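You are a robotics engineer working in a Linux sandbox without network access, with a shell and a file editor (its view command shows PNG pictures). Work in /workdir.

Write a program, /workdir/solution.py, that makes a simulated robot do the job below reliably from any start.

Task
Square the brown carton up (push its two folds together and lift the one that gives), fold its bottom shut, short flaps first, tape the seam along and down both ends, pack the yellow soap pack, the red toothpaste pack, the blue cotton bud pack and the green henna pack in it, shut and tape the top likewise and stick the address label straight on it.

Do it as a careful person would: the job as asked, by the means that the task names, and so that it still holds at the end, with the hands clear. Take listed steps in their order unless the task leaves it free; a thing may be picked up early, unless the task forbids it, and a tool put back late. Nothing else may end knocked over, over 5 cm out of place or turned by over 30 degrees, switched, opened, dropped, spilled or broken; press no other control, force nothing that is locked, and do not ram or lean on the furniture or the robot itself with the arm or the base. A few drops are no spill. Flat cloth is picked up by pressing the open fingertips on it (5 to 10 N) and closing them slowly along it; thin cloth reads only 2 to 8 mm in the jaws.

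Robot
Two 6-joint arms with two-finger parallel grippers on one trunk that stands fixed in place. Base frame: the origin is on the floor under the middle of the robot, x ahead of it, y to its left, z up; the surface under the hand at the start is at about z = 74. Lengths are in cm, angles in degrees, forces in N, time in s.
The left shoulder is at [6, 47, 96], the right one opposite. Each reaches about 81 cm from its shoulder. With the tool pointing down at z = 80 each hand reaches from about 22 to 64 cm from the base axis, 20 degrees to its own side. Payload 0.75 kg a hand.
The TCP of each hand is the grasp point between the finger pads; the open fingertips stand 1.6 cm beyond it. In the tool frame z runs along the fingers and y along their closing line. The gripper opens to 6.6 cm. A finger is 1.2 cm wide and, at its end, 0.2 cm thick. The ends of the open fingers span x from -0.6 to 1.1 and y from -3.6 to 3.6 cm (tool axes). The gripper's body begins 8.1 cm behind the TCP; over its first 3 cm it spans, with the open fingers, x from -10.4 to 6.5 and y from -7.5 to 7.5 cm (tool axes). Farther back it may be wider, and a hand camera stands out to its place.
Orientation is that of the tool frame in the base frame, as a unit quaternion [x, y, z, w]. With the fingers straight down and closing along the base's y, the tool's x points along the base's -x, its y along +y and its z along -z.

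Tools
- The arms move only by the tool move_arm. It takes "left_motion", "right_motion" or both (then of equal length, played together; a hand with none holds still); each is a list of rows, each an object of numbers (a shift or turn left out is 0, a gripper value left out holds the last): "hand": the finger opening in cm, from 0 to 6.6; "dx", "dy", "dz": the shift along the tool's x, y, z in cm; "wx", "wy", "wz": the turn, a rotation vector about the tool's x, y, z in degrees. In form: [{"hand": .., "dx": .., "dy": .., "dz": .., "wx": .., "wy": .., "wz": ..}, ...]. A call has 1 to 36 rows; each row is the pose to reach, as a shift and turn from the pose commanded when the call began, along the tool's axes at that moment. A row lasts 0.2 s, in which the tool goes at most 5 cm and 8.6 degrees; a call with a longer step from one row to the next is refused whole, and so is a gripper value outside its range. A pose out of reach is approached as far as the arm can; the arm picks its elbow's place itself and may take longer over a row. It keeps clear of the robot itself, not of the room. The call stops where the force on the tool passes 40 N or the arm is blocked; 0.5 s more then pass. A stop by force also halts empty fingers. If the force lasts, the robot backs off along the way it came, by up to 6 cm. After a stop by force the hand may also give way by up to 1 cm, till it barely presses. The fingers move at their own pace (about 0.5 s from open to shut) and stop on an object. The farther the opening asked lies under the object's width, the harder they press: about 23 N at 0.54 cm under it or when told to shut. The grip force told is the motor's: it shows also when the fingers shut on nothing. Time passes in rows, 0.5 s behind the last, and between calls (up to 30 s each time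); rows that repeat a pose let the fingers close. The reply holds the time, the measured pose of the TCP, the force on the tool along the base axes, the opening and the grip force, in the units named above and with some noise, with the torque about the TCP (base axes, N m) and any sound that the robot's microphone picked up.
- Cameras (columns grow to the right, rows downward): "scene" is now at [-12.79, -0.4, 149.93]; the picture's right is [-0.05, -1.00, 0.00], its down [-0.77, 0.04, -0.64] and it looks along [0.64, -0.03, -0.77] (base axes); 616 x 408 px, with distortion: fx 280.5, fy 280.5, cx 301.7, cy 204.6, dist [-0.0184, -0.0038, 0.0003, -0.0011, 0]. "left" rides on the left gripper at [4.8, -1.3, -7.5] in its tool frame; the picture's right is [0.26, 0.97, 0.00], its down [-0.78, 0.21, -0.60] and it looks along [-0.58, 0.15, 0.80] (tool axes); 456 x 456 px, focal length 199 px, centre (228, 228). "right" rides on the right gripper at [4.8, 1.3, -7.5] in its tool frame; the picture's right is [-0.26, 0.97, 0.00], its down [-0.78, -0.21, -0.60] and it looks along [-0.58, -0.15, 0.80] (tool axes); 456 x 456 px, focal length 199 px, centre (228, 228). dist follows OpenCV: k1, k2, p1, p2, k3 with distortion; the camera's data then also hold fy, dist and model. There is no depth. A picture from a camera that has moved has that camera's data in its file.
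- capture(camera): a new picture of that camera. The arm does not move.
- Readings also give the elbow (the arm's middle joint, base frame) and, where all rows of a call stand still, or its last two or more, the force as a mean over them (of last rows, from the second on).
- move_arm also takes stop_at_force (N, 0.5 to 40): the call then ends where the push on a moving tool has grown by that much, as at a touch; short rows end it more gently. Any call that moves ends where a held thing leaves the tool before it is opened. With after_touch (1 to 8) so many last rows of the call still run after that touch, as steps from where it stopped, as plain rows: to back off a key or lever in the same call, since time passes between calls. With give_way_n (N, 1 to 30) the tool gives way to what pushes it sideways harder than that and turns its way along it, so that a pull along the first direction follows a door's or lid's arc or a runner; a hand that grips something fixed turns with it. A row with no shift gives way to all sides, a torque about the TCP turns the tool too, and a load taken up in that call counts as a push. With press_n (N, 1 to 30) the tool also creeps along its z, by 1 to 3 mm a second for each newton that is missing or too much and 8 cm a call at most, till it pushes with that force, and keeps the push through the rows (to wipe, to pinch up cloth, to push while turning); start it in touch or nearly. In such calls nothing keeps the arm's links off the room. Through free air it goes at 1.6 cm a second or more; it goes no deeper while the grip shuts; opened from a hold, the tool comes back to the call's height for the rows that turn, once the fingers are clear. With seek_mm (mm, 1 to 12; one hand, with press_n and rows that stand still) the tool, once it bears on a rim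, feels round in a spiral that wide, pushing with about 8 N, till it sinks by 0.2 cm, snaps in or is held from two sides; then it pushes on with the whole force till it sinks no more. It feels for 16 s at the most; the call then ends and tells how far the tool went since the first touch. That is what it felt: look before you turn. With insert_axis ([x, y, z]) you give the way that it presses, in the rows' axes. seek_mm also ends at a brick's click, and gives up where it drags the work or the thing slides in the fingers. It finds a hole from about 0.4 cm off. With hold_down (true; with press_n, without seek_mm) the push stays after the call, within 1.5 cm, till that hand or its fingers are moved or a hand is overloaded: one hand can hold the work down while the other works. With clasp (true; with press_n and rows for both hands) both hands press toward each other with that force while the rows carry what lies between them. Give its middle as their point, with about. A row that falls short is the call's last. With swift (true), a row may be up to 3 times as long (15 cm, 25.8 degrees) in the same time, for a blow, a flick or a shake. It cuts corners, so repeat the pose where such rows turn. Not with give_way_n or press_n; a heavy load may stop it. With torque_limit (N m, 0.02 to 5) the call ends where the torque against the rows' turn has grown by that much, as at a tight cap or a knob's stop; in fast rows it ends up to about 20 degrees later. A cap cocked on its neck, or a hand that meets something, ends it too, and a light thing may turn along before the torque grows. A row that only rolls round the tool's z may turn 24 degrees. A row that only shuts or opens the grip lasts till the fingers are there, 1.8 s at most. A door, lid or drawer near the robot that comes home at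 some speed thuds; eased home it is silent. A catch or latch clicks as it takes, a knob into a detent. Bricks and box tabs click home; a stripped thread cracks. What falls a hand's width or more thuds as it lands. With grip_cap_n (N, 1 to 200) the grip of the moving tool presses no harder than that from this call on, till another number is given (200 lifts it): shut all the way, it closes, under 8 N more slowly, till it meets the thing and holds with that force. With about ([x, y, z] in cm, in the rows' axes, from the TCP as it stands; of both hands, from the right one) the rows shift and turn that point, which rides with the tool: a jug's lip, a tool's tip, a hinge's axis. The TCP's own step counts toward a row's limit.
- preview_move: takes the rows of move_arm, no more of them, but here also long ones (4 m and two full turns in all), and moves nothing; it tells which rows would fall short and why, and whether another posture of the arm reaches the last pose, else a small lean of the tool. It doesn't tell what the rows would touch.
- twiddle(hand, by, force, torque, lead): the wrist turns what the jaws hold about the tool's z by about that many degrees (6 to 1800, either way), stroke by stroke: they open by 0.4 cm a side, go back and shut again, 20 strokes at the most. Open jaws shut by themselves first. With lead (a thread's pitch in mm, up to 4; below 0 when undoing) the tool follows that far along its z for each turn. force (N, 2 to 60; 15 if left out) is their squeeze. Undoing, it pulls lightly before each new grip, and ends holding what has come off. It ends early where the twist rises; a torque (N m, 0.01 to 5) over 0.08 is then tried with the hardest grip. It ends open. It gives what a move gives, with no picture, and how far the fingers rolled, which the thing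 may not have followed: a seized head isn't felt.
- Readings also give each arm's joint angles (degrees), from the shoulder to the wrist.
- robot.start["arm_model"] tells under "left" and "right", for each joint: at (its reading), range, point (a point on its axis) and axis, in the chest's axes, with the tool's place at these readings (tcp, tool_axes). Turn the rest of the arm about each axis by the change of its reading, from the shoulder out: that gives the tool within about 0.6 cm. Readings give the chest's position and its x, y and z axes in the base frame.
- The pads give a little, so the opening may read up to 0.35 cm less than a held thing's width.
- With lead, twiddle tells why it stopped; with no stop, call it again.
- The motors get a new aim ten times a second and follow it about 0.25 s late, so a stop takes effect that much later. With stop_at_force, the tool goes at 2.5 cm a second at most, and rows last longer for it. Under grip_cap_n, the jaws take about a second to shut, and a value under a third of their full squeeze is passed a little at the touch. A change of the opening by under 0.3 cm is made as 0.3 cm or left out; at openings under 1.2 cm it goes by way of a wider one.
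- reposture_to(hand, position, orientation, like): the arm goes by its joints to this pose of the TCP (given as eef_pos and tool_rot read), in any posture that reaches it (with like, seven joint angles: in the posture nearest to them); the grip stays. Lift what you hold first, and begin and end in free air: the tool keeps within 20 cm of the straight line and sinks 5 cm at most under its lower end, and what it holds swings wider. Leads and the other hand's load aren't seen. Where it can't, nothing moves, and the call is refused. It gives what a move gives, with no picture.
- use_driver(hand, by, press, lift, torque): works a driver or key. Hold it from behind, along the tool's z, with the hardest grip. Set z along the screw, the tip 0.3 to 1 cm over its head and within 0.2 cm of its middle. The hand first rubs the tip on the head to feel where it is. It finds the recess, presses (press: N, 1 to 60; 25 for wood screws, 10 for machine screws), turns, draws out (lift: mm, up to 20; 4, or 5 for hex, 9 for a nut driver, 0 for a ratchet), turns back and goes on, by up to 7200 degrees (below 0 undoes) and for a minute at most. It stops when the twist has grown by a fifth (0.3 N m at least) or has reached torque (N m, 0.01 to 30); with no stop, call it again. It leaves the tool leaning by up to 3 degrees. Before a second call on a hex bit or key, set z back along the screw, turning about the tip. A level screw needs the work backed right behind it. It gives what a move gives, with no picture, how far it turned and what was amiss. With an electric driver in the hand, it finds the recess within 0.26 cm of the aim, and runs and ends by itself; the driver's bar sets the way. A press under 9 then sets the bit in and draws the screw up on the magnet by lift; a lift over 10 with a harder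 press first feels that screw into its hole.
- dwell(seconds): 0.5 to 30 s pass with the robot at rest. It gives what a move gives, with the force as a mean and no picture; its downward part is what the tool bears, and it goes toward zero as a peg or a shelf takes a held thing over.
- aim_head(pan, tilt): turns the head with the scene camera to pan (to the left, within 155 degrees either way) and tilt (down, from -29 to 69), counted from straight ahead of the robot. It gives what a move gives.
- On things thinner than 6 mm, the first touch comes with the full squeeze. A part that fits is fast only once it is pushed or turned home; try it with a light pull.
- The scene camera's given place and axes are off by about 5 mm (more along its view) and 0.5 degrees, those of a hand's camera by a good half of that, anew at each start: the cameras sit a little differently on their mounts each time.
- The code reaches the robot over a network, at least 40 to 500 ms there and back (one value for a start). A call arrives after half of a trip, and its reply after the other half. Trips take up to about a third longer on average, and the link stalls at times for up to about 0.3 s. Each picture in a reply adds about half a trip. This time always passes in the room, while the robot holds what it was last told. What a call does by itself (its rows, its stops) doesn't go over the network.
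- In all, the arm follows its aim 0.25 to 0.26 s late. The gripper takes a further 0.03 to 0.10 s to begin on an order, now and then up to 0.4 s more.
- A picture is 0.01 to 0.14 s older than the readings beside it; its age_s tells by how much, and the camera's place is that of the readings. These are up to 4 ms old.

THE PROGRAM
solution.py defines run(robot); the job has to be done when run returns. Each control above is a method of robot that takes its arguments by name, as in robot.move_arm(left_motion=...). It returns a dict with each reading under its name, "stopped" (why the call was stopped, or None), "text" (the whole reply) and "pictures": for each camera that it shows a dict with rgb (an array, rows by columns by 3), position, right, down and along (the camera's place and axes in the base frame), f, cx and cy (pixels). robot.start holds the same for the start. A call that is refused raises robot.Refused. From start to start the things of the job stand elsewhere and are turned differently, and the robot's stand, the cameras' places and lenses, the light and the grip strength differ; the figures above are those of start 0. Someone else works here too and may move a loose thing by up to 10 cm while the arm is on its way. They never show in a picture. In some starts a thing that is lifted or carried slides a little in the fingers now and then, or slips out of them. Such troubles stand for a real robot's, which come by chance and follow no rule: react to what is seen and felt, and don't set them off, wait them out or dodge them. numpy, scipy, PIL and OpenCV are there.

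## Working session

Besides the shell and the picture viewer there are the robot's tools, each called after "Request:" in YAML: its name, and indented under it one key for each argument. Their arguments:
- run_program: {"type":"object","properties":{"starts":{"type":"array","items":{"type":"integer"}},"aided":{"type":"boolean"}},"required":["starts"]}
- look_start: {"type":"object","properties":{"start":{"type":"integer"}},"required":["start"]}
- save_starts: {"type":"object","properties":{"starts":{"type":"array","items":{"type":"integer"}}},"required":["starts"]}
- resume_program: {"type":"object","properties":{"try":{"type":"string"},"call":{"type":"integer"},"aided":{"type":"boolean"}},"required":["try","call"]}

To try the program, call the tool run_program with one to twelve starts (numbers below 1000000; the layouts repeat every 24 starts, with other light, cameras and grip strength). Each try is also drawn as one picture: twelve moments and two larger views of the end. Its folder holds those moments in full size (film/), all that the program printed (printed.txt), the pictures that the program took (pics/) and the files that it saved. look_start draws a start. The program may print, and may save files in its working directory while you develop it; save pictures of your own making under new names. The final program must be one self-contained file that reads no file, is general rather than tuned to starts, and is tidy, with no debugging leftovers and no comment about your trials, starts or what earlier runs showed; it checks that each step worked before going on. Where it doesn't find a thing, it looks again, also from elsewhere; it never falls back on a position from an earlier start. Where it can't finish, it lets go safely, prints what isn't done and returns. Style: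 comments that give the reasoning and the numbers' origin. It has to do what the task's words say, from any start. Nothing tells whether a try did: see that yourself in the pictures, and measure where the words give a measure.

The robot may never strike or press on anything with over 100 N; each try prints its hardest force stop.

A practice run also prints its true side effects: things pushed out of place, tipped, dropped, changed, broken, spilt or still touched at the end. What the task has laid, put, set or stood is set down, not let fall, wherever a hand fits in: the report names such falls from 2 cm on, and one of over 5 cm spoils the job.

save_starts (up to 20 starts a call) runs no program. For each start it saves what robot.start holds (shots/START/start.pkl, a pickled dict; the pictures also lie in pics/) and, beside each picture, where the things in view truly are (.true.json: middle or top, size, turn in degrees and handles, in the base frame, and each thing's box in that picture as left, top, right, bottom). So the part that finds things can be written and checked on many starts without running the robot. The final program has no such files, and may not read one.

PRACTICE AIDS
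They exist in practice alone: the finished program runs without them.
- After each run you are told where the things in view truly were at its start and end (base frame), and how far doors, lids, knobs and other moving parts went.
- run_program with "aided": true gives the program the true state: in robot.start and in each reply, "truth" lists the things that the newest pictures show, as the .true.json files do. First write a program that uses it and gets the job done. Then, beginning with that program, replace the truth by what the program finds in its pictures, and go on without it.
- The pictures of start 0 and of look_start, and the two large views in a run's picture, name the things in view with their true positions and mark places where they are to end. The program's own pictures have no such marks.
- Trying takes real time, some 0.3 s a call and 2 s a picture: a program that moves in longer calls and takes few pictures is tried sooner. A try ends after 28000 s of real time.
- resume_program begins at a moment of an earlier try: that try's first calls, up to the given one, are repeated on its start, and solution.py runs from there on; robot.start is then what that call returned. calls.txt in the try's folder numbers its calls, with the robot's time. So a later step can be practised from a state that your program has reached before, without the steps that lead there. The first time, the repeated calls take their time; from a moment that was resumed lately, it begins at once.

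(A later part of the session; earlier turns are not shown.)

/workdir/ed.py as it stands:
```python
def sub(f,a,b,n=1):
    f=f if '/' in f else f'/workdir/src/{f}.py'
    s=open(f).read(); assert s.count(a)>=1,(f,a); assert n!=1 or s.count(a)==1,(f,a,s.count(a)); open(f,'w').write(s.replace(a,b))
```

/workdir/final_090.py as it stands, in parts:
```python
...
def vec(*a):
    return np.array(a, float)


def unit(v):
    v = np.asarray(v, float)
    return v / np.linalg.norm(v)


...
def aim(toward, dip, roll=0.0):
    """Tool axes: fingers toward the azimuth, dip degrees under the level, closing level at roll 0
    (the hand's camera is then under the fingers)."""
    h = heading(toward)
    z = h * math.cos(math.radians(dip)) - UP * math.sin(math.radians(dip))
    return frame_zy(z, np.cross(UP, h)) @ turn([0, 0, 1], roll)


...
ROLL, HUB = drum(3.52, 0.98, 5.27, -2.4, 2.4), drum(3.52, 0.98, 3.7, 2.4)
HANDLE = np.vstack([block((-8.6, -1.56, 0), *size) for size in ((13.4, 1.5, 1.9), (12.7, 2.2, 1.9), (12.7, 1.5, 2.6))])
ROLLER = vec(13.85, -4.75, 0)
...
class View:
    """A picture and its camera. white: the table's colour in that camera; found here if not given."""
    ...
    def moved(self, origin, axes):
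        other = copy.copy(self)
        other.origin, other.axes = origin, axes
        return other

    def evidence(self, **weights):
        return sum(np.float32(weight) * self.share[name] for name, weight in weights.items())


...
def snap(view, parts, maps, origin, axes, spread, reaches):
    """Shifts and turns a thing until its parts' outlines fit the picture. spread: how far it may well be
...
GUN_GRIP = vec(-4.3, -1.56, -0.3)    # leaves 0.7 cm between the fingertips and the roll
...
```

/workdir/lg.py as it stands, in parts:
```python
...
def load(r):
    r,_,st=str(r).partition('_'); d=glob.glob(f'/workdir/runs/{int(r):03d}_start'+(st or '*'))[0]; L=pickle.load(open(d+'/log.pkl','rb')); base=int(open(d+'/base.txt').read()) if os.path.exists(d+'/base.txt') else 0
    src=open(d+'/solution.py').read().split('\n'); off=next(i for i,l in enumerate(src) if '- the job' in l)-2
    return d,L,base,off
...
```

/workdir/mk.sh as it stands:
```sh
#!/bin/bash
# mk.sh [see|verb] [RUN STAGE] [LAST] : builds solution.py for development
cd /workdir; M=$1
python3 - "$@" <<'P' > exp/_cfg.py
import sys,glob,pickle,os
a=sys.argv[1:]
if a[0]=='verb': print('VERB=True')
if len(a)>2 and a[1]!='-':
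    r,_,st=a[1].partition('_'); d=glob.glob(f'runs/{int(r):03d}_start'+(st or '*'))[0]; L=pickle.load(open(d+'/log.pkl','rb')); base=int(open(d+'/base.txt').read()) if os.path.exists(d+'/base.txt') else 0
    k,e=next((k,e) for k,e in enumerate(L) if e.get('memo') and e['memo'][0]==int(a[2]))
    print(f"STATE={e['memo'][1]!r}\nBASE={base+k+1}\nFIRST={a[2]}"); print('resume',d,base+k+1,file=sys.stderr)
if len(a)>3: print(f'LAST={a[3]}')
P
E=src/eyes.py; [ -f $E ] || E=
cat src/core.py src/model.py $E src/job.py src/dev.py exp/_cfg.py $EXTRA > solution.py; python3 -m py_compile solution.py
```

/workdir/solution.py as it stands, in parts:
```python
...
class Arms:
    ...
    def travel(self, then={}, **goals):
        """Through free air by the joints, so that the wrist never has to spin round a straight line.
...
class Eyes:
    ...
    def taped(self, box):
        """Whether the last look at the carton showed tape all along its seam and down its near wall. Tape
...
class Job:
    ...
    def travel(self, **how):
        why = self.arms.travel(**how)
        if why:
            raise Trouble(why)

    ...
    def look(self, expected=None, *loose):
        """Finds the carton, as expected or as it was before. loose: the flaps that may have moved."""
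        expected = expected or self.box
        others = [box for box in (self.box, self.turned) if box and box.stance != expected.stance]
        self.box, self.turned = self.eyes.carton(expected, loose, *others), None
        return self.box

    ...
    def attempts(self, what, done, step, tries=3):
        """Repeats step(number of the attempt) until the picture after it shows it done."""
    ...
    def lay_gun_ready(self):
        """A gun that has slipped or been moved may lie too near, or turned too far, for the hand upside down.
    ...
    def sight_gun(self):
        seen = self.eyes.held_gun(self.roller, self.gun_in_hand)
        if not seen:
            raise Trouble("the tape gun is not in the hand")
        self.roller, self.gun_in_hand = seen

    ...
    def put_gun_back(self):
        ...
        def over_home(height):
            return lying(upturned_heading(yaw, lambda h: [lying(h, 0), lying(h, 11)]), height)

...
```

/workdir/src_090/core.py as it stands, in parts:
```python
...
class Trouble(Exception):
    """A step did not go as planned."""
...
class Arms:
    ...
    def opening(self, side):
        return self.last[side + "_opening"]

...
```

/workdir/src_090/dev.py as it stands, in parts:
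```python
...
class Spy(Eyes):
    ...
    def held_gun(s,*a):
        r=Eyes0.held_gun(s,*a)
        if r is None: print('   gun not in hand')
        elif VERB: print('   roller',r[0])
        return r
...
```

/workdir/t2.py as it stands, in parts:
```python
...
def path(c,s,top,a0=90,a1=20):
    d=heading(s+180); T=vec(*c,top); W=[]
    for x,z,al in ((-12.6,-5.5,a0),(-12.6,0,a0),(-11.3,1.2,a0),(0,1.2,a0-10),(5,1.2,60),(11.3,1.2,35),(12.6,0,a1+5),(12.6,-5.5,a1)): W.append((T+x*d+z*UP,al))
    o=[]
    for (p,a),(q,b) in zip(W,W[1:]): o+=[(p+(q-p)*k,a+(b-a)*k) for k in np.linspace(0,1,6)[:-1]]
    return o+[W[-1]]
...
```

View /workdir/v/t.png

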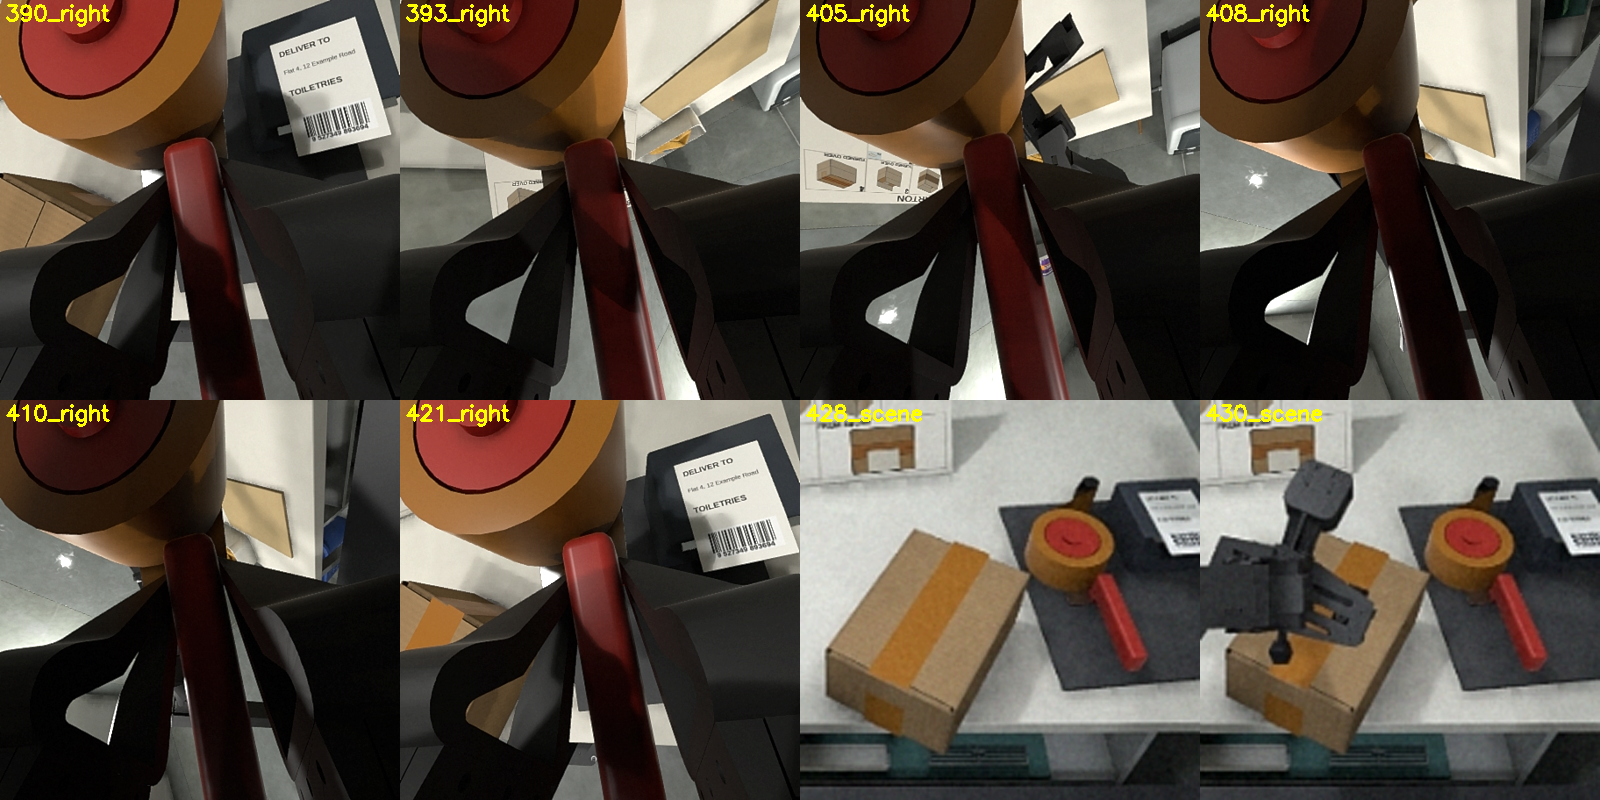

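```bash
cd /workdir && sed -n 1,235p src/eyes.py; cat runs/090_start125/pics/410_right.json; ls exp | head -80 | tr '\n' ' '
```

```text
# ---------------------------------------------------------------- seeing

# Colours against the table's white, as measured in the pictures: log red/green, log green/blue, their
# spread, and the least and greatest brightness.
PALETTE = {"white": (0, 0, 0.05, 0.36, 9), "dark": (-0.03, -0.04, 0.08, 0, 0.33),
           "card": (0.2, 0.29, 0.045, 0.12, 0.7), "board": (0.09, 0.23, 0.035, 0.4, 9),
           "tape": (0.4, 0.72, 0.1, 0.12, 9), "red": (0.95, 0.08, 0.22, 0.08, 9),
           "yellow": (0.15, 0.88, 0.12, 0.25, 9), "cream": (0.1, 0.52, 0.07, 0.3, 9),
           "green": (-0.5, 0.5, 0.2, 0.1, 9), "blue": (-0.45, -0.3, 0.16, 0.36, 9), "navy": (-0.35, -0.55, 0.14, 0, 0.38)}


class View:
    """A picture and its camera. white: the table's colour in that camera; found here if not given."""

    def __init__(self, picture, white=None):
        self.origin = vec(*picture["position"])
        self.axes = np.array([picture[k] for k in ("right", "down", "along")], float).T
        self.focal = vec(picture["f"], picture.get("fy", picture["f"]))
        self.middle = vec(picture["cx"], picture["cy"])
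        self.dist = vec(*picture.get("dist", (0,) * 5))
        rgb = cv2.GaussianBlur(np.asarray(picture["rgb"], np.float32), (0, 0), 0.7)
        if white is None:
            table = sample(rgb, self.pixels(np.mgrid[36:66, -28:22, TABLE:TABLE + 1].reshape(3, -1).T))
            least = table.min(1)
            white = np.median(table[least >= np.percentile(least[least > 0], 88)], axis=0)
        self.white = white
        self.rgb = rgb / np.float32(white)
        self.bright = self.rgb.mean(2)
        r, g, b = np.log(self.rgb + 0.02).transpose(2, 0, 1)
        grain = (0.012 / (self.rgb[..., 1] + 0.02)) ** 2
        odds = {}
        for name, (rg, gb, spread, least, most) in PALETTE.items():
            outside = np.maximum(0, np.maximum(least - self.bright, self.bright - most))
            variance = spread ** 2 + grain
            odds[name] = np.exp(-((r - g - rg) ** 2 + (g - b - gb) ** 2) / (2 * variance) - (outside / 0.05) ** 2) / variance
        total = sum(odds.values()) + 0.01
        self.share = {name: (odd / total).astype(np.float32) for name, odd in odds.items()}

    def pixels(self, points):
        local = (points - self.origin) @ self.axes
        flat = local[..., :2] / np.maximum(local[..., 2:], 0.5)
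        k1, k2, p1, p2, _ = self.dist
        r2 = np.minimum((flat ** 2).sum(-1, keepdims=True), 3)
        slant = p1 * flat[..., 1:] + p2 * flat[..., :1]
        return (flat * (1 + k1 * r2 + k2 * r2 ** 2 + 2 * slant) + r2 * vec(p2, p1)) * self.focal + self.middle

    def on_level(self, pixel, z):
        """Roughly the point at the height z that a pixel shows."""
        ray = self.axes @ np.r_[(pixel - self.middle) / self.focal, 1]
        return self.origin + ray * (z - self.origin[2]) / ray[2]

    def moved(self, origin, axes):
        other = copy.copy(self)
        other.origin, other.axes = origin, axes
        return other

    def evidence(self, **weights):
        return sum(np.float32(weight) * self.share[name] for name, weight in weights.items())


def sample(image, pixels):
    at = np.float32(pixels).reshape(len(pixels), -1, 2)
    return cv2.remap(image, at, None, cv2.INTER_LINEAR).reshape(pixels.shape[:-1] + image.shape[2:])


def climb(score, start, steps, rounds=2):
    """The values near start with the highest score. steps: how far off each may well be."""
    best, steps = vec(*start), vec(*steps)
    for k in range(rounds):
        corners = np.vstack([np.zeros(len(best)), np.eye(len(best)) * (-0.5) ** k])
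        found = minimize(lambda z: -score(best + z * steps), corners[0], method="Nelder-Mead",
                         options=dict(initial_simplex=corners, xatol=0.02, fatol=1e9, maxfev=70 * len(best)))
        best = best + found.x * steps
    return best


class Window:
    """The part of a view round some points, enlarged so that a fraction of a pixel counts."""

    def __init__(self, view, points, margin, zoom, *maps):
        self.view, self.zoom = view, zoom
        at, size = view.pixels(points.reshape(-1, 3)), view.bright.shape[::-1]
        self.low = np.clip(at.min(0) - margin, 0, np.subtract(size, 4)).astype(int)
        (x0, y0), (x1, y1) = self.low, np.clip(at.max(0) + margin, self.low + 4, size).astype(int)
        self.maps = [cv2.resize(image[y0:y1, x0:x1], None, fx=zoom, fy=zoom) for image in maps]

    def paint(self, parts, numbers=None):
        """Which of the convex parts, each given by its corners, covers each pixel; later ones lie on top."""
        canvas = np.zeros(self.maps[0].shape, np.uint8)
        for corners, number in zip(parts, numbers or [1] * len(parts)):
            at = (self.view.pixels(corners) - self.low + 0.5) * self.zoom - 0.5
            cv2.fillConvexPoly(canvas, cv2.convexHull(np.int32(at * 16)), number, shift=4)
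        return canvas

    def score(self, parts, numbers=None):
        """The evidence under the parts, in pixels of the picture. A part's number tells its map, from 1 on."""
        canvas = self.paint(parts, numbers)
        return sum(cv2.mean(image, mask)[0] * cv2.countNonZero(mask) for image, mask in
                   ((image, np.uint8(canvas == k + 1)) for k, image in enumerate(self.maps))) / self.zoom ** 2


def outline(view, parts, inside, reach, spacing=6):
    """Looks for the true outline of convex parts within reach pixels of where they are thought to be. Gives
    points on the parts' outline, where each is seen, and the outline's normal there. inside: a map that
    is 1 on the thing, -1 on what may lie round it and 0 on what may hide it."""
    points, normals = [], []
    for corners in parts:
        at = view.pixels(corners)
        ring = cv2.convexHull(np.float32(at), returnPoints=False)[:, 0]
        for a, b in zip(ring, np.roll(ring, -1)):
            n = min(round(np.linalg.norm(at[b] - at[a]) / spacing), 100)
            points += [corners[a] + (corners[b] - corners[a]) * (k + 0.5) / n for k in range(n)]
            normals += [unit((at[b] - at[a])[::-1] * (1, -1)) for _ in range(n)]
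    points, normals = np.reshape(points, (-1, 3)), np.reshape(normals, (-1, 2))
    at = view.pixels(points)
    window = Window(view, points, 9999, 2, inside)
    beyond = sample(window.paint(parts), 2 * (at + 1.2 * normals) + 0.5) == 0
    steps = np.arange(-reach - 3, reach + 3.1, 0.5)
    lines = at[:, None] + steps[:, None] * normals[:, None]
    colour, belongs = sample(view.rgb, lines), sample(inside, lines)
    # Each place on a line is judged by the colours 2 px to either side, and then set on the steepest change.
    clear = np.minimum(belongs[:, :-8], -belongs[:, 8:])
    slope = np.linalg.norm(colour[:, 5:-3] - colour[:, 3:-5], axis=2)
    merit = (clear > 0.4) * slope * np.exp(-0.5 * (steps[4:-4] / reach) ** 2)
    best = merit[:, 2:-2].argmax(1)[:, None] + np.arange(5)
    weights = np.take_along_axis(slope, best, 1) ** 3 + 1e-12
    shift = (steps[4:-4][best] * weights).sum(1) / weights.sum(1)
    found = beyond & (merit[:, 2:-2].max(1) > 0)
    return points[found], (at + shift[:, None] * normals)[found], normals[found]


class CartonFinder:
    """Fits the carton's panels to a scene picture: they must cover what has the card's colour, and their
    visible edges must lie on steps in brightness."""

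    # Of each wall and its two flaps; an edge that two panels share counts half for each.
    SHARES = np.tile([0.5, 0.5, 0.5, 0.5] + 2 * [0.5, 1, 1, 1], 4)[:, None]

    def __init__(self, view, clutter=None, dark=-0.3):
        self.view = view
        # The card's inner face has the colour of the packs' board, so it counts once the board is known as clutter.
        self.card = view.evidence(card=1, white=-1, board=-0.3 if clutter is None else 1, dark=dark)
        if clutter is not None:
            self.card[clutter] = np.minimum(self.card[clutter], 0)
        shade = np.log(view.bright + 0.03)
        self.slope = np.dstack([cv2.Sobel(shade, -1, *way) / 8 for way in ((1, 0), (0, 1))])

    def edges(self, panels):
        corner, a, b = panels.transpose(1, 0, 2)
        starts, runs = np.stack([corner, corner + b, corner, corner + a], 1), np.stack([a, a, b, b], 1)
        points = (starts[:, :, None] + runs[:, :, None] * np.linspace(0.05, 0.95, 12)[:, None]).reshape(-1, 3)
        # A point is hidden where the ray to it passes through a panel well in front of it.
        normal = np.cross(a, b)
        inverse = np.linalg.inv(np.stack([a, b, normal / np.linalg.norm(normal, axis=1, keepdims=True)], 1))
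        eye, rays = (self.view.origin - corner)[:, None] @ inverse, (points - self.view.origin) @ inverse
        way = -eye[..., 2] / rays[..., 2]
        hit = np.abs(eye[..., :2] + way[..., None] * rays[..., :2] - 0.5).max(-1) < 0.5
        seen = ~(hit & (way < 0.992)).any(0).reshape(-1, 12)
        at = self.view.pixels(points).reshape(-1, 12, 2)
        run = (at[:, -1] - at[:, 0]) / 11
        length = np.linalg.norm(run, axis=1, keepdims=True) + 1e-6
        step = np.abs(sample(self.slope, at) @ (run[:, ::-1] * (1, -1) / length)[..., None])[..., 0]
        # The edges of a panel that is seen edge-on fall together, and must not claim the same step again.
        facing = np.repeat(np.clip(np.abs(eye[..., 2]) / 14, 0.2, 1), 4)[:, None]
        return (self.SHARES * facing * seen * length * (step / (step + 0.04) - 0.3)).sum()

    def fit(self, expected, loose=(), rough=False):
        """The carton that fits best near the expected one, and its score. loose: the flaps that may have moved."""
        window = Window(self.view, expected.corners(), 60, 1 if rough else 2, self.card)
        lying = expected.stance == LYING

        def build(values):
            x, y, yaw, corner, *flaps = values
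            # Flat, the walls stand at 2 degrees to each other; a few more would only be fitted to their shadow.
            return expected.but(x=x, y=y, yaw=yaw, corner=2 if corner < 9 else min(corner, 135), flaps=flaps)

        def score(values, edges=4):
            box = build(values)
            # What can't be seen stays as expected.
            doubt = np.abs(np.subtract(box.flaps, expected.flaps)).sum() + (0 if lying else 4 * abs(box.corner - expected.corner))
            return window.score(box.corners()) + (edges and edges * self.edges(box.panels())) - 0.8 * doubt

        def adjust(values, which, steps, **how):
            def changed(part):
                result = values.copy()
                result[which] = part
                return result
            return changed(climb(lambda part: score(changed(part), **how), values[which], steps, 1))

        values = vec(expected.x, expected.y, expected.yaw, expected.corner, *expected.flaps)
        values = adjust(values, [0, 1, 2], (3, 3, 10), edges=0)
        for reach in () if rough else (3, 1, 0.5):
            for k in loose:
                values = max((np.r_[values[:4 + k], angle, values[5 + k:]] for angle in (values[4 + k], *range(-75, 120, 6))), key=score)
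                values = adjust(values, [4 + k], [3])
            values = adjust(values, [0, 1, 2, 3], reach * vec(0.5, 0.5, 2, 6 if lying else 1.5))
        return build(values), score(values)

    def search(self, *kinds):
        """The best fit to any of these kinds of carton, wherever it is."""
        count, _, stats, middles = cv2.connectedComponentsWithStats(np.uint8(cv2.blur(self.card, (9, 9)) > 0.3))
        # Of the card-coloured patches, the carton is the largest over the table in front of the robot.
        places = [self.view.on_level(middle, TABLE + 3) for middle in middles]
        patches = [k for k in range(1, count) if 15 < places[k][0] < 70 and abs(places[k][1]) < 32]
        if not patches:
            raise Trouble("the carton is not to be seen")
        middle = middles[max(patches, key=lambda k: stats[k, cv2.CC_STAT_AREA])]
        guesses = []
        for kind in kinds:
            if kind.stance == LYING:
                shapes = [kind.but(corner=corner) for corner in (2, 28, 60, 90)]
            else:
                # Long flaps come to rest spread, straight up or half shut.
                rests = ((-48, -48), (-48, 0), (-48, 54), (0, -48), (-8, -8), (54, 54))
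                shapes = [kind] + [kind.but(flaps=(*kind.flaps[:2], *long)) for long in rests]
                shapes += [kind.but(flaps=(kind.flaps[NEAR], 100, *long)) for long in rests if kind.flaps[FAR] < 60]
            for shape in shapes:
                for by in (0, -30, 30, -65, 65):
                    guess = shape.but(yaw=shape.yaw + by)
                    shift = self.view.on_level(middle, guess.centre[2]) - guess.centre
                    guesses.append(self.fit(guess.but(x=guess.x + shift[0], y=guess.y + shift[1]), rough=True))
        fits = []
        for stance in {kind.stance for kind in kinds}:
            best = sorted((fit for fit in guesses if fit[0].stance == stance), key=lambda fit: -fit[1])[:5]
            fits += [self.fit(guess, () if stance == LYING else (LEFT, RIGHT, NEAR, FAR)) for guess, _ in best]
        return max(fits, key=lambda fit: fit[1])

    def misfit(self, box):
        """The share of the carton's outline that is not card, plus the card round it that it leaves out."""
        corners = box.corners()
        window = Window(self.view, corners, 15, 1, self.card)
        covered, card = window.paint(corners) > 0, window.maps[0]
        return (np.maximum(card, 0)[~covered].sum() + np.maximum(-card - 0.3, 0)[covered].sum()) / max(covered.sum(), 1)
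{"position": [7.51, -3.63, 96.81], "right": [-0.4776, 0.5459, -0.6884], "down": [-0.5437, 0.4318, 0.7197], "along": [0.6901, 0.718, 0.0907], "f": 199.2, "cx": 228.0, "cy": 228.0, "age_s": 0.02}_cfg.py _rs.py a1.py a2.py a3.py a4.py a5.py a6.py cal.pkl e1.py e10.py e11.py e12.py e12b.py e13.py e14.py e15.py e16.py e17.py e18.py e19.py e2.py e20.py e21.py e22.py e23.py e24.py e25.py e26.py e27.py e28.py e29.py e3.py e4.py e5.py e6.py e7.py e8.py e9.py farlook.py g1.py gunlib.py j1.py k1.py k2.py lib.py s1.py s2.py s3.py tp.py v1.py v2.py v3.py v4.py v5.py v6.py v7.py v8.py v9.py verb.py w1.py wp.py x1.py x2.py x3.py 
```

```bash
cd /workdir && sed -n 235,380p src/eyes.py; sed -n 403,445p src/eyes.py
```

```text
        return (np.maximum(card, 0)[~covered].sum() + np.maximum(-card - 0.3, 0)[covered].sum()) / max(covered.sum(), 1)


def plan(edge, z):
    """A grid over the table at the height z, 0.3 cm fine."""
    return np.mgrid[edge - 2:edge + 48:0.3, -75:75:0.3, z:z + 1][..., 0].transpose(1, 2, 0)


def patches(view, image, z, edge, least, most):
    """The middles of a map's patches over the table, if they lie at the height z, and have an area within these limits."""
    cells = plan(edge, z)
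    outlines = cv2.findContours(np.uint8(sample(image, view.pixels(cells)) > 0.5), cv2.RETR_LIST, cv2.CHAIN_APPROX_NONE)[0]
    return [cells[points[:, 0, 1], points[:, 0, 0]].mean(0) for points in outlines if least < 0.09 * cv2.contourArea(points) < most]


def lay(view, parts, maps, centre, yaw, numbers=None, leeway=1.5):
    """Shifts and turns a thing on its level until its parts lie on their colours. Gives its middle, its
    direction, and the mean evidence under it."""
    def placed(values):
        return [part @ turn(UP, values[2]).T + vec(*values[:2], centre[2]) for part in parts]
    start = vec(*centre[:2], yaw)
    scale = view.focal[0] / np.linalg.norm(centre - view.origin)
    window = Window(view, np.concatenate(placed(start)), 4 * leeway * scale, 3 if scale < 6 else 1, *maps)
    best = climb(lambda values: window.score(placed(values), numbers), start, leeway * vec(1, 1, 7))
    area = cv2.countNonZero(window.paint(placed(best))) / window.zoom ** 2
    return vec(*best[:2], centre[2]), best[2], window.score(placed(best), numbers) / max(area, 1)


def snap(view, parts, maps, origin, axes, spread, reaches):
    """Shifts and turns a thing until its parts' outlines fit the picture. spread: how far it may well be
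    off, in cm and degrees along its own axes. Gives its origin and axes, and how many outline points fit."""
    def pose(x):
        return origin + axes @ x[:3], axes @ rotation(x[3:])

    def seen_from(x):
        p, R = pose(x)
        return view.moved((view.origin - p) @ R, R.T @ view.axes)

    def misses(x):
        return ((seen_from(x).pixels(points) - seen) * normals).sum(1)

    x = np.zeros(6)
    for reach in reaches:
        points, seen, normals = map(np.concatenate, zip(*(outline(seen_from(x), [part], image, reach) for part, image in zip(parts, maps))))
        noise = max(1, reach / 4)
        x = least_squares(lambda x: np.r_[np.arcsinh(2 * misses(x) / noise) / 2, x / spread], x, x_scale=spread, max_nfev=8).x
    return *pose(x), np.sum(np.abs(misses(x)) < 1)


class Eyes:
    def __init__(self, arms):
        self.arms = arms
        self.white = {}
        self.clutter = self.edge = None
        # How each camera truly sits against what is told of it: shift and turn, a hand's in its tool frame.
        self.error = {camera: np.zeros(6) for camera in ("scene", *SIDE)}
        self.mount = {}
        for side in SIDE:
            (p, R), picture = arms.reading(side), arms.last["pictures"][side]
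            self.mount[side] = R.T @ (picture["position"] - p), R.T @ np.transpose([picture[k] for k in ("right", "down", "along")])

    def shot(self, camera):
        """A picture with the camera's place as told, and for a hand the joint readings that go with it."""
        view = View(self.arms.picture(camera), self.white.get(camera))
        self.white[camera] = view.white
        if camera == "scene":
            return camera, view, None
        origin, axes = self.mount[camera]
        R = view.axes @ axes.T
        return camera, view, self.arms.angles(camera, (view.origin - R @ origin, R))

    def placed(self, shot, error, offset):
        camera, view, angles = shot
        shift, swing = error[camera][:3], rotation(error[camera][3:])
        if camera == "scene":
            return view.moved(view.origin + shift, swing @ view.axes)
        (p, R, _), (origin, axes) = arm_chain(camera, angles + offset[camera]), self.mount[camera]
        return view.moved(p + R @ (origin + shift), R @ swing @ axes)

    def view(self, camera="scene"):
        return self.placed(self.shot(camera), self.error, self.arms.offset)

    def calibrate(self, shots, box):
        """Finds the joints' offsets and the cameras' errors with which the flat carton's outline fits all
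        the pictures at once. Returns the share of the outline that then fits to a pixel."""
        # What each unknown may well be: the carton's place, three cameras' errors, two arms' offsets.
        spread = np.r_[2, 2, 2, [0.35] * 3, [0.35] * 3, 2 * [0.3, 0.3, 0.6, 0.3, 0.3, 0.3], 2 * [1, 0.5, 0.5, 3, 3, 3]]
        middle = box.corners().mean((0, 1))

        def unpack(x):
            return dict(zip(self.error, x[3:21].reshape(3, 6))), dict(zip(SIDE, x[21:].reshape(2, 6)))

        def views(x):
            # Moving the cameras against the carton comes to the same as moving the carton.
            back = turn(UP, -x[2])
            placed = [self.placed(shot, *unpack(x)) for shot in shots]
            return [view.moved(middle + back @ (view.origin - middle - vec(*x[:2], 0)), back @ view.axes) for view in placed]

        def misses(x):
            return np.concatenate([((view.pixels(points) - seen) * normals).sum(1) for view, (points, seen, normals) in zip(views(x), found)])

        x = np.zeros(len(spread))
        for reach in (25, 12, 5, 3):
            found = [outline(view, box.corners(), view.evidence(card=1, board=1, white=-1), reach) for view in views(x)]
            noise = max(1.5, reach / 3)
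            x = least_squares(lambda x: np.r_[np.arcsinh(3 * misses(x) / noise) / 3, x / spread], x, x_scale=spread, max_nfev=6).x
        self.error, offset = unpack(x)
        for side in SIDE:
            self.arms.correct(side, offset[side])
        return np.mean(np.abs(misses(x)) < 1)

    # ------------------------------------------------------------ the carton

    def flat_carton(self):
        """Finds the carton as it lies at first, and notes all else that has a colour as clutter."""
        view = self.view()
        finder = CartonFinder(view)
        box, _ = finder.search(Carton(LYING, 40, 0, -90, corner=2))
        own = Window(view, box.centre, 9999, 1, view.bright).paint(box.corners())
        coloured = np.uint8(view.evidence(white=1, dark=1) < 0.5)
        self.clutter = cv2.dilate(coloured, np.ones((5, 5))) > cv2.dilate(own, np.ones((7, 7)))
        return box

    def carton(self, expected, loose=(), *others):
        """The carton, as expected or, if that fits badly, anywhere and perhaps like one of the others."""
        self.latest = self.view()
        finder = CartonFinder(self.latest, self.clutter)
        # Upright and open, or bottom up and shut, it has nearly the same outline, so both are always tried.
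        fit = finder.fit(expected, loose)
        fit = max([fit] + [finder.fit(other.but(x=at.x, y=at.y, yaw=at.yaw), loose) for other in others for at in (other, fit[0])],
                  key=lambda fit: fit[1])
        if finder.misfit(fit[0]) > 0.045:
            wider = finder.search(expected, *others)
            if wider[1] > fit[1] + 100:
                fit = wider
        return fit[0]

    def still_there(self, box):
        """The hands are in the picture, so only a clearly better fit elsewhere counts as a move."""
        self.latest = self.view()
        finder = CartonFinder(self.latest, self.clutter, dark=0)
        found, _ = finder.fit(box, rough=True)
        window = Window(self.latest, box.corners(), 60, 1, finder.card)
        return found.near(box, 0.8, 3) or window.score(found.corners()) < window.score(box.corners()) + 200

    def taped(self, box):
        self.edge = np.percentile(first, 30)
        return self.edge

    # ------------------------------------------------------------ the other things

    def pack(self, name, camera, near=None):
        """A pack's middle, direction and size as it lies, anywhere or near an earlier sighting."""
        *size, colour = PACKS[name]
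        view = self.view(camera)
        # From close by, the yellow pack's shaded sides look orange.
        own = view.evidence(yellow=1, cream=1, tape=0.6 if near else 0) if colour == "yellow" else view.share[colour]
        # Its white band and the glare on its gloss tell nothing, as the table is white too.
        others = {other[3]: 0.5 for other in PACKS.values() if other[3] != colour}
        image = own - view.evidence(board=1, card=0.7, white=0.05, **others) * (view.bright < 0.85)
        if near:
            guesses = [near]
        else:
            top = size[0] * size[1]
            whole = cv2.morphologyEx(own, cv2.MORPH_CLOSE, np.ones((4, 4)))
            guesses = [(middle - 0.8 * UP, yaw, size) for middle in patches(view, whole, BOARD + size[2] / 2 + 0.8, self.edge, 0.6 * top, 2.8 * top)
                       for yaw in (0, 60, 120) if middle[1] > -25]
        fits = [(*lay(view, [block(0, *size)], [image], centre, yaw), size) for centre, yaw, size in guesses]
        centre, yaw, fit, size = max(fits, key=lambda fit: fit[2], default=(0, 0, 0, 0))
        return (centre, yaw if near else wrap(yaw + 30, 180) - 30, size) if fit > 0.2 else None

    def packed(self, name, box, z):
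        """Whether the left hand's camera sees the pack's colour inside the carton, at about the height z."""
        view = self.view("left")
        inside = np.mgrid[-LENGTH / 2:LENGTH / 2:0.25, -WIDTH / 2:WIDTH / 2:0.25].transpose(1, 2, 0) @ (box.u, box.n)
        return sample(view.share[PACKS[name][3]], view.pixels(vec(box.x, box.y, z) + inside)).sum() * 0.25 ** 2 > 3

    def gun(self, camera, near=None):
        """The lying tape gun's middle and direction, anywhere or near an earlier sighting."""
        view = self.view(camera)
        plain = view.evidence(white=1, dark=0.5, card=0.5, board=0.5)
        maps = view.evidence(tape=1, yellow=1) - plain - view.share["red"], view.share["red"] - plain - view.share["tape"]
        guesses = [near] if near else [(hub - 2.4 * UP - turn(UP, yaw) @ ROLL.mean(0), yaw) for yaw in range(-90, 91, 45)
                                       for hub in patches(view, view.share["red"], BOARD + GUN_HALF + 2.4, self.edge, 15, 60) if hub[1] < 5]
        centre, yaw, fit = max((lay(view, [ROLL, HUB, HANDLE], maps, *guess, [1, 2, 2]) for guess in guesses),
                               key=lambda fit: fit[2], default=(0, 0, 0))
        return (centre, yaw) if fit > 0.5 else None

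    def held_gun(self, roller, axes):
```

```bash
cd /workdir && cat > exp/hg.py <<'E'
import sys,glob,json,pickle
sys.path.insert(0,'/workdir')
exec(open('/workdir/final_090.py').read())
def pic(f):
    d=json.load(open(f[:-4]+'.json')); d['rgb']=cv2.imread(f)[...,::-1]; return d
MO=vec(4.8,1.3,-7.5); MA=np.transpose([unit([-0.26,0.97,0]),unit([-0.78,-0.21,-0.60]),unit([-0.58,-0.15,0.80])])
def held(p,white,roller,axes):
    view=View(p,white).moved(MO,MA)
    red, roll = view.share["red"], view.evidence(tape=1, yellow=1, card=1)
    maps = view.evidence(tape=1, yellow=1, red=1, card=0.5, white=-1), red - roll, red - roll - view.evidence(white=1, dark=1)
    origin, axes, count = snap(view, (ROLL, HUB, HANDLE), maps, roller - axes @ ROLLER, axes, vec(1, 1, 1, 8, 5, 5), (45, 30, 20, 10, 5, 3))
    return origin+axes@ROLLER,axes,count
def frames(d):
    fs=sorted(glob.glob(d+'/pics/*_right.png'))
    fs=[f for f in fs if not f.split('/')[-1].startswith('000')]
    white=View(pic(fs[0])).white
    out=[]
    for f in fs[5:]:
        p=pic(f); c=np.float32(p['rgb'][15:60,80:150]).mean((0,1))
        if c[0]>1.5*c[1] and c[0]>1.5*c[2]: out.append((f,p))
    return white,out
if __name__=='__main__':
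  for d in sorted(sum((glob.glob(f'runs/{r}_start*') for r in sys.argv[1:]),[])):
    white,fr=frames(d); s=''
    G0=aim(0,38,180).T; r,G=G0@(ROLLER-GUN_GRIP),G0
    for k,(f,p) in enumerate(fr):
        if k%6==0: r,G=G0@(ROLLER-GUN_GRIP),G0; s+=' |'
        a,b,c=held(p,white,r,G)
        if c>70: r,G=a,b
        s+=f' {c}'
    print(d[5:],np.round(white),s,flush=True)
E
time python3 exp/hg.py 090 088 087
```

```text
087_start100 [150. 150. 143.]  | 148 189 159 107 98 131 | 167 188 166 116 104 138 | 2
087_start101 [148. 158. 161.]  | 143 172 170 116 109 162 | 157 177 164 114 116 135 | 0
087_start102 [174. 168. 159.]  | 151 210 182 151 129 164 | 157 189 182 123 121 173 | 0
087_start103 [168. 165. 148.]  | 123 199 183 126 128 146 | 161 202 174 123 121 147 | 0
087_start104 [177. 177. 163.]  | 139 174 175 101 124 154 | 142 186 173 114 131 178
087_start105 [148. 156. 151.]  | 165 180 161 112 109 190 | 165 168 161 96 91 185
087_start106 [155. 156. 145.]  | 158 187 153 100 112 175 | 166 186 158 113 111 180
087_start107 [150. 150. 138.]  | 122 181 156 94 98 142 | 124 185 156 103 87 145
087_start108 [116. 110.  98.]  | 186 242 177 147 144 162 | 172 200 236 170 152 128 | 162 0
087_start109 [167. 162. 152.]  | 172 223 189 164 158 153 | 178 218 197 170 144 181 | 0
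087_start110 [136. 136. 128.]  | 208 213 176 147 136 179 | 205 204 173 155 134 190 | 0
087_start111 [158. 159. 148.]  | 179 162 175 122 103 170 | 179 177 187 106 113 177 | 0
088_start112 [147. 144. 134.]  | 188 203 188 118 133 192 | 190 191 181 130 141 195 | 0
088_start113 [150. 148. 139.]  | 127 171 156 110 102 143 | 123 186 162 96 102 142
088_start114 [149. 153. 144.]  | 170 177 174 113 116 176 | 175 173 167 100 99 175
088_start115 [149. 156. 147.]  | 185 192 181 128 131 177 | 192 189 184 124 124 183
088_start116 [140. 147. 152.]  | 144 180 187 116 123 144 | 142 191 176 112 116 147
088_start117 [175. 175. 160.]  | 208 185 204 226 193 146 | 136 208 1
088_start118 [148. 159. 155.]  | 167 190 165 119 120 196 | 189 212 180 157 117 175
088_start119 [143. 145. 139.]  | 165 189 185 109 120 162 | 183 207 168 143 127 177
088_start120 [159. 157. 143.]  | 137 194 182 134 107 158 | 145 204 187 128 118 149
088_start121 [202. 206. 201.]  | 160 178 158 93 110 162 | 161 174 169 97 106 154
088_start122 [160. 158. 151.]  | 182 184 183 116 112 185 | 194 186 164 111 130 194 | 0
088_start123 [186. 183. 167.]  | 167 183 148 111 111 168 | 174 186 155 107 107 167 | 0
090_start124 [164. 174. 170.]  | 170 167 204 198 162 142 | 0
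090_start125 [156. 153. 141.]  | 164 173 149 99 101 162 | 162 166 157 101 67 163 | 194 197 184 134 119 187 | 1
090_start126 [172. 171. 161.]  | 173 188 180 109 102 185 | 180 186 161 100 112 200
090_start127 [194. 194. 187.]  | 133 187 180 119 130 141 | 138 187 153 111 100 152 | 0
090_start128 [146. 147. 140.]  | 163 198 190 119 123 176 | 174 184 166 101 108 178
090_start129 [157. 166. 165.]  | 176 204 160 131 110 154 | 169 192 152 112 118 178 | 0
090_start130 [215. 216. 202.]  | 182 182 167 105 121 187 | 183 176 159 103 111 182 | 0
090_start131 [171. 168. 152.]  | 154 191 179 125 136 172 | 139 173 167 103 114 169
090_start132 [131. 131. 124.]  | 194 219 180 153 140 185 | 192 221 171 151 131 173 | 0
090_start133 [146. 150. 146.]  | 171 217 186 147 138 170 | 165 224 190 139 134 168 | 0
090_start134 [133. 132. 124.]  | 207 223 192 136 132 207 | 219 228 198 148 126
090_start135 [157. 161. 154.]  | 193 138 2
real	1m33.294s
user	1m26.199s
sys	0m5.559s
```

```bash
cd /workdir && cat > exp/hg2.py <<'E'
exec(open('/workdir/exp/hg.py').read().split("if __name__")[0])
G0=aim(0,38,180).T; r0=G0@(ROLLER-GUN_GRIP)
for s in (125,126):
    white,fr=frames(f'runs/090_start{s}')
    for k,(f,p) in enumerate(fr[:18]):
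        if k%6==0: r,G=r0,G0
        a,b,c=held(p,white,r,G); print(f[-13:-4],c,np.round(a,2)); 
        if c>40: r,G=a,b
# pictures without the gun in the hand
for d in sorted(glob.glob('runs/090_start*'))[:8]:
    white,fr=frames(d); have={f for f,_ in fr}; out=[]
    for f in sorted(glob.glob(d+'/pics/*_right.png'))[6:]:
        if f in have: continue
        try: out.append(int(held(pic(f),white,r0,G0)[2]))
        except Exception as e: out.append(repr(e)[:30])
    print(d,out)
E
python3 exp/hg2.py
```

```text
171_right 164 [13.38  3.17 11.22]
174_right 173 [13.48  3.25 11.1 ]
185_right 149 [13.54  3.07 11.38]
188_right 99 [13.65  1.64 11.45]
190_right 101 [13.97  3.14 10.89]
202_right 162 [13.26  3.26 11.6 ]
390_right 162 [13.6   3.3  11.57]
393_right 166 [13.66  3.4  11.44]
405_right 157 [13.79  3.03 11.74]
408_right 101 [13.98  2.08 11.66]
410_right 67 [14.1   3.05 11.59]
421_right 163 [14.05  3.33 11.33]
445_right 194 [12.1   3.07 13.04]
448_right 197 [12.    3.16 13.11]
460_right 184 [12.18  3.07 13.23]
463_right 134 [12.08  1.56 13.48]
465_right 119 [12.07  3.17 13.38]
479_right 187 [10.98  3.31 14.16]
167_right 173 [13.07  3.23 12.28]
170_right 188 [13.08  3.27 12.26]
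181_right 180 [13.21  3.21 12.49]
184_right 109 [13.46  2.17 12.43]
186_right 102 [13.49  3.24 12.21]
197_right 185 [12.21  3.21 13.46]
390_right 180 [13.16  3.21 12.11]
393_right 186 [13.16  3.24 12.09]
405_right 161 [13.39  3.14 12.24]
408_right 100 [13.6   1.69 12.22]
410_right 112 [13.72  3.54 12.63]
423_right 200 [11.89  3.24 14.38]
runs/090_start124 [43, 170, 199, 138, 122, 159, 41, 166, 137, 122]
runs/090_start125 [45, 187, 45, 177, 53, 180]
runs/090_start126 [45, 170, 31, 172, 2]
runs/090_start127 [50, 164, 32, 172]
runs/090_start128 [50, 166, 37, 169, 2]
runs/090_start129 [47, 154, 43, 160]
runs/090_start130 [52, 154, 41, 163]
runs/090_start131 [35, 166, 45, 167, 2]
```

```bash
cd /workdir && python3 - <<'E'
from ed import sub
sub('eyes','''        """The roller's place and the gun's axes in the right hand's frame, from about these; None if it is gone."""
''','''        """The roller's place and the gun's axes in the right hand's frame, from about these; None if it is not there."""
''')
sub('eyes','''        return (origin + axes @ ROLLER, axes) if count > 70 else None
''','''        # In good light some 170 points fit; in the hand's own shadow, a third of them.
        return (origin + axes @ ROLLER, axes) if count > 45 else None
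''')
sub('job','''        seen = self.eyes.held_gun(self.roller, self.gun_in_hand)
        if not seen:
            raise Trouble("the tape gun is not in the hand")
''','''        # The camera would also find a gun that lies just under the hand, so the jaws tell whether it is held.
        if self.arms.opening("right") < 1.5:
            raise Trouble("the tape gun is not in the hand")
        seen = self.eyes.held_gun(self.roller, self.gun_in_hand)
        if not seen:
            raise Trouble("the tape gun has shifted in the hand")
''')
E
python3 - <<'E'
# how low does the jaws' reading go while the gun is held? (aided logs)
import pickle,glob
lo=[]
for d in sorted(glob.glob('/workdir/runs/089_start*')+glob.glob('/workdir/runs/08[56]_start*')):
    try: L=pickle.load(open(d+'/log.pkl','rb'))
    except Exception as e: continue
    o=[L[k-1].get('right_opening') for k,e in enumerate(L) if e['call']=='capture' and any(n=='sight_gun' for n,_ in e['stack'])]
    o=[x for x in o if x is not None]
    if o: print(d[-14:],len(o),min(o),max(o))
E
```

```text
ns/086_start72 8 2.16 2.18
ns/086_start82 8 2.16 2.16
ns/086_start87 8 2.16 2.23
ns/086_start89 8 2.17 2.17
ns/086_start91 8 2.16 2.19
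ns/086_start94 8 2.18 2.18
ns/086_start95 8 2.18 2.18
ns/086_start99 8 2.16 2.16
ns/089_start45 8 2.16 2.18
ns/089_start46 8 2.16 2.18
ns/089_start47 8 2.18 2.21
ns/089_start49 8 2.18 2.18
ns/089_start50 8 2.18 2.21
ns/089_start52 8 2.17 2.21
ns/089_start54 8 2.17 2.17
ns/089_start55 8 2.16 2.19
```

```bash
cd /workdir && python3 - <<'E'
from ed import sub
sub('job','''        self.travel(right=over_home(13))
        self.sight_gun()
''','''        self.travel(right=over_home(13))
        # Seen or not, it has to be set down.
        with suppress(Trouble):
            self.sight_gun()
''')
sub('job','''            self.put_gun_back()
            self.look()
        # Each slip of the gun as it is lifted costs a try.
        self.attempts("taping", lambda: self.eyes.taped(self.box), step, tries=7)
''','''            self.put_gun_back()
            self.look()

        def slide_gun_home(attempt):
            self.lay_gun_ready()
            self.gun_home = None
        # A slip of the gun before the strip is laid costs a try; after a later one, it only has to be slid home.
        self.attempts("taping", lambda: self.eyes.taped(self.box), step, tries=7)
        self.attempts("putting the tape gun back", lambda: not self.gun_home, slide_gun_home)
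''')
E
cat > exp/inj.py <<'E'

_pgb = Job.put_gun_back
def _misplaced(self):
    home = self.gun_home
    k = int(abs(self.robot.start['left_eef_pos'][0]) * 100) % 3
    d, a = [(vec(0, 3.5, 0), -18), (vec(3, 2, 0), -12), (vec(2, -2.0, 0), -20)][k]
    print('home', home[0], round(home[1]), 'misplaced by', d, a)
    self.gun_home = home[0] + d, home[1] + a
    Job.put_gun_back = _pgb
    _pgb(self)
    self.gun_home = home
    raise Trouble('injected')
Job.put_gun_back = _misplaced
E
EXTRA=exp/inj.py ./mk.sh see - - 5 && tail -18 solution.py | head -5
```

```text
    except Exception as t:
        import traceback; print(''.join(traceback.format_tb(t.__traceback__)[-2:]),repr(t)[:300])
    finally:
        if not FAKE: pickle.dump(L.log,open('log.pkl','wb'))
LAST=5
```

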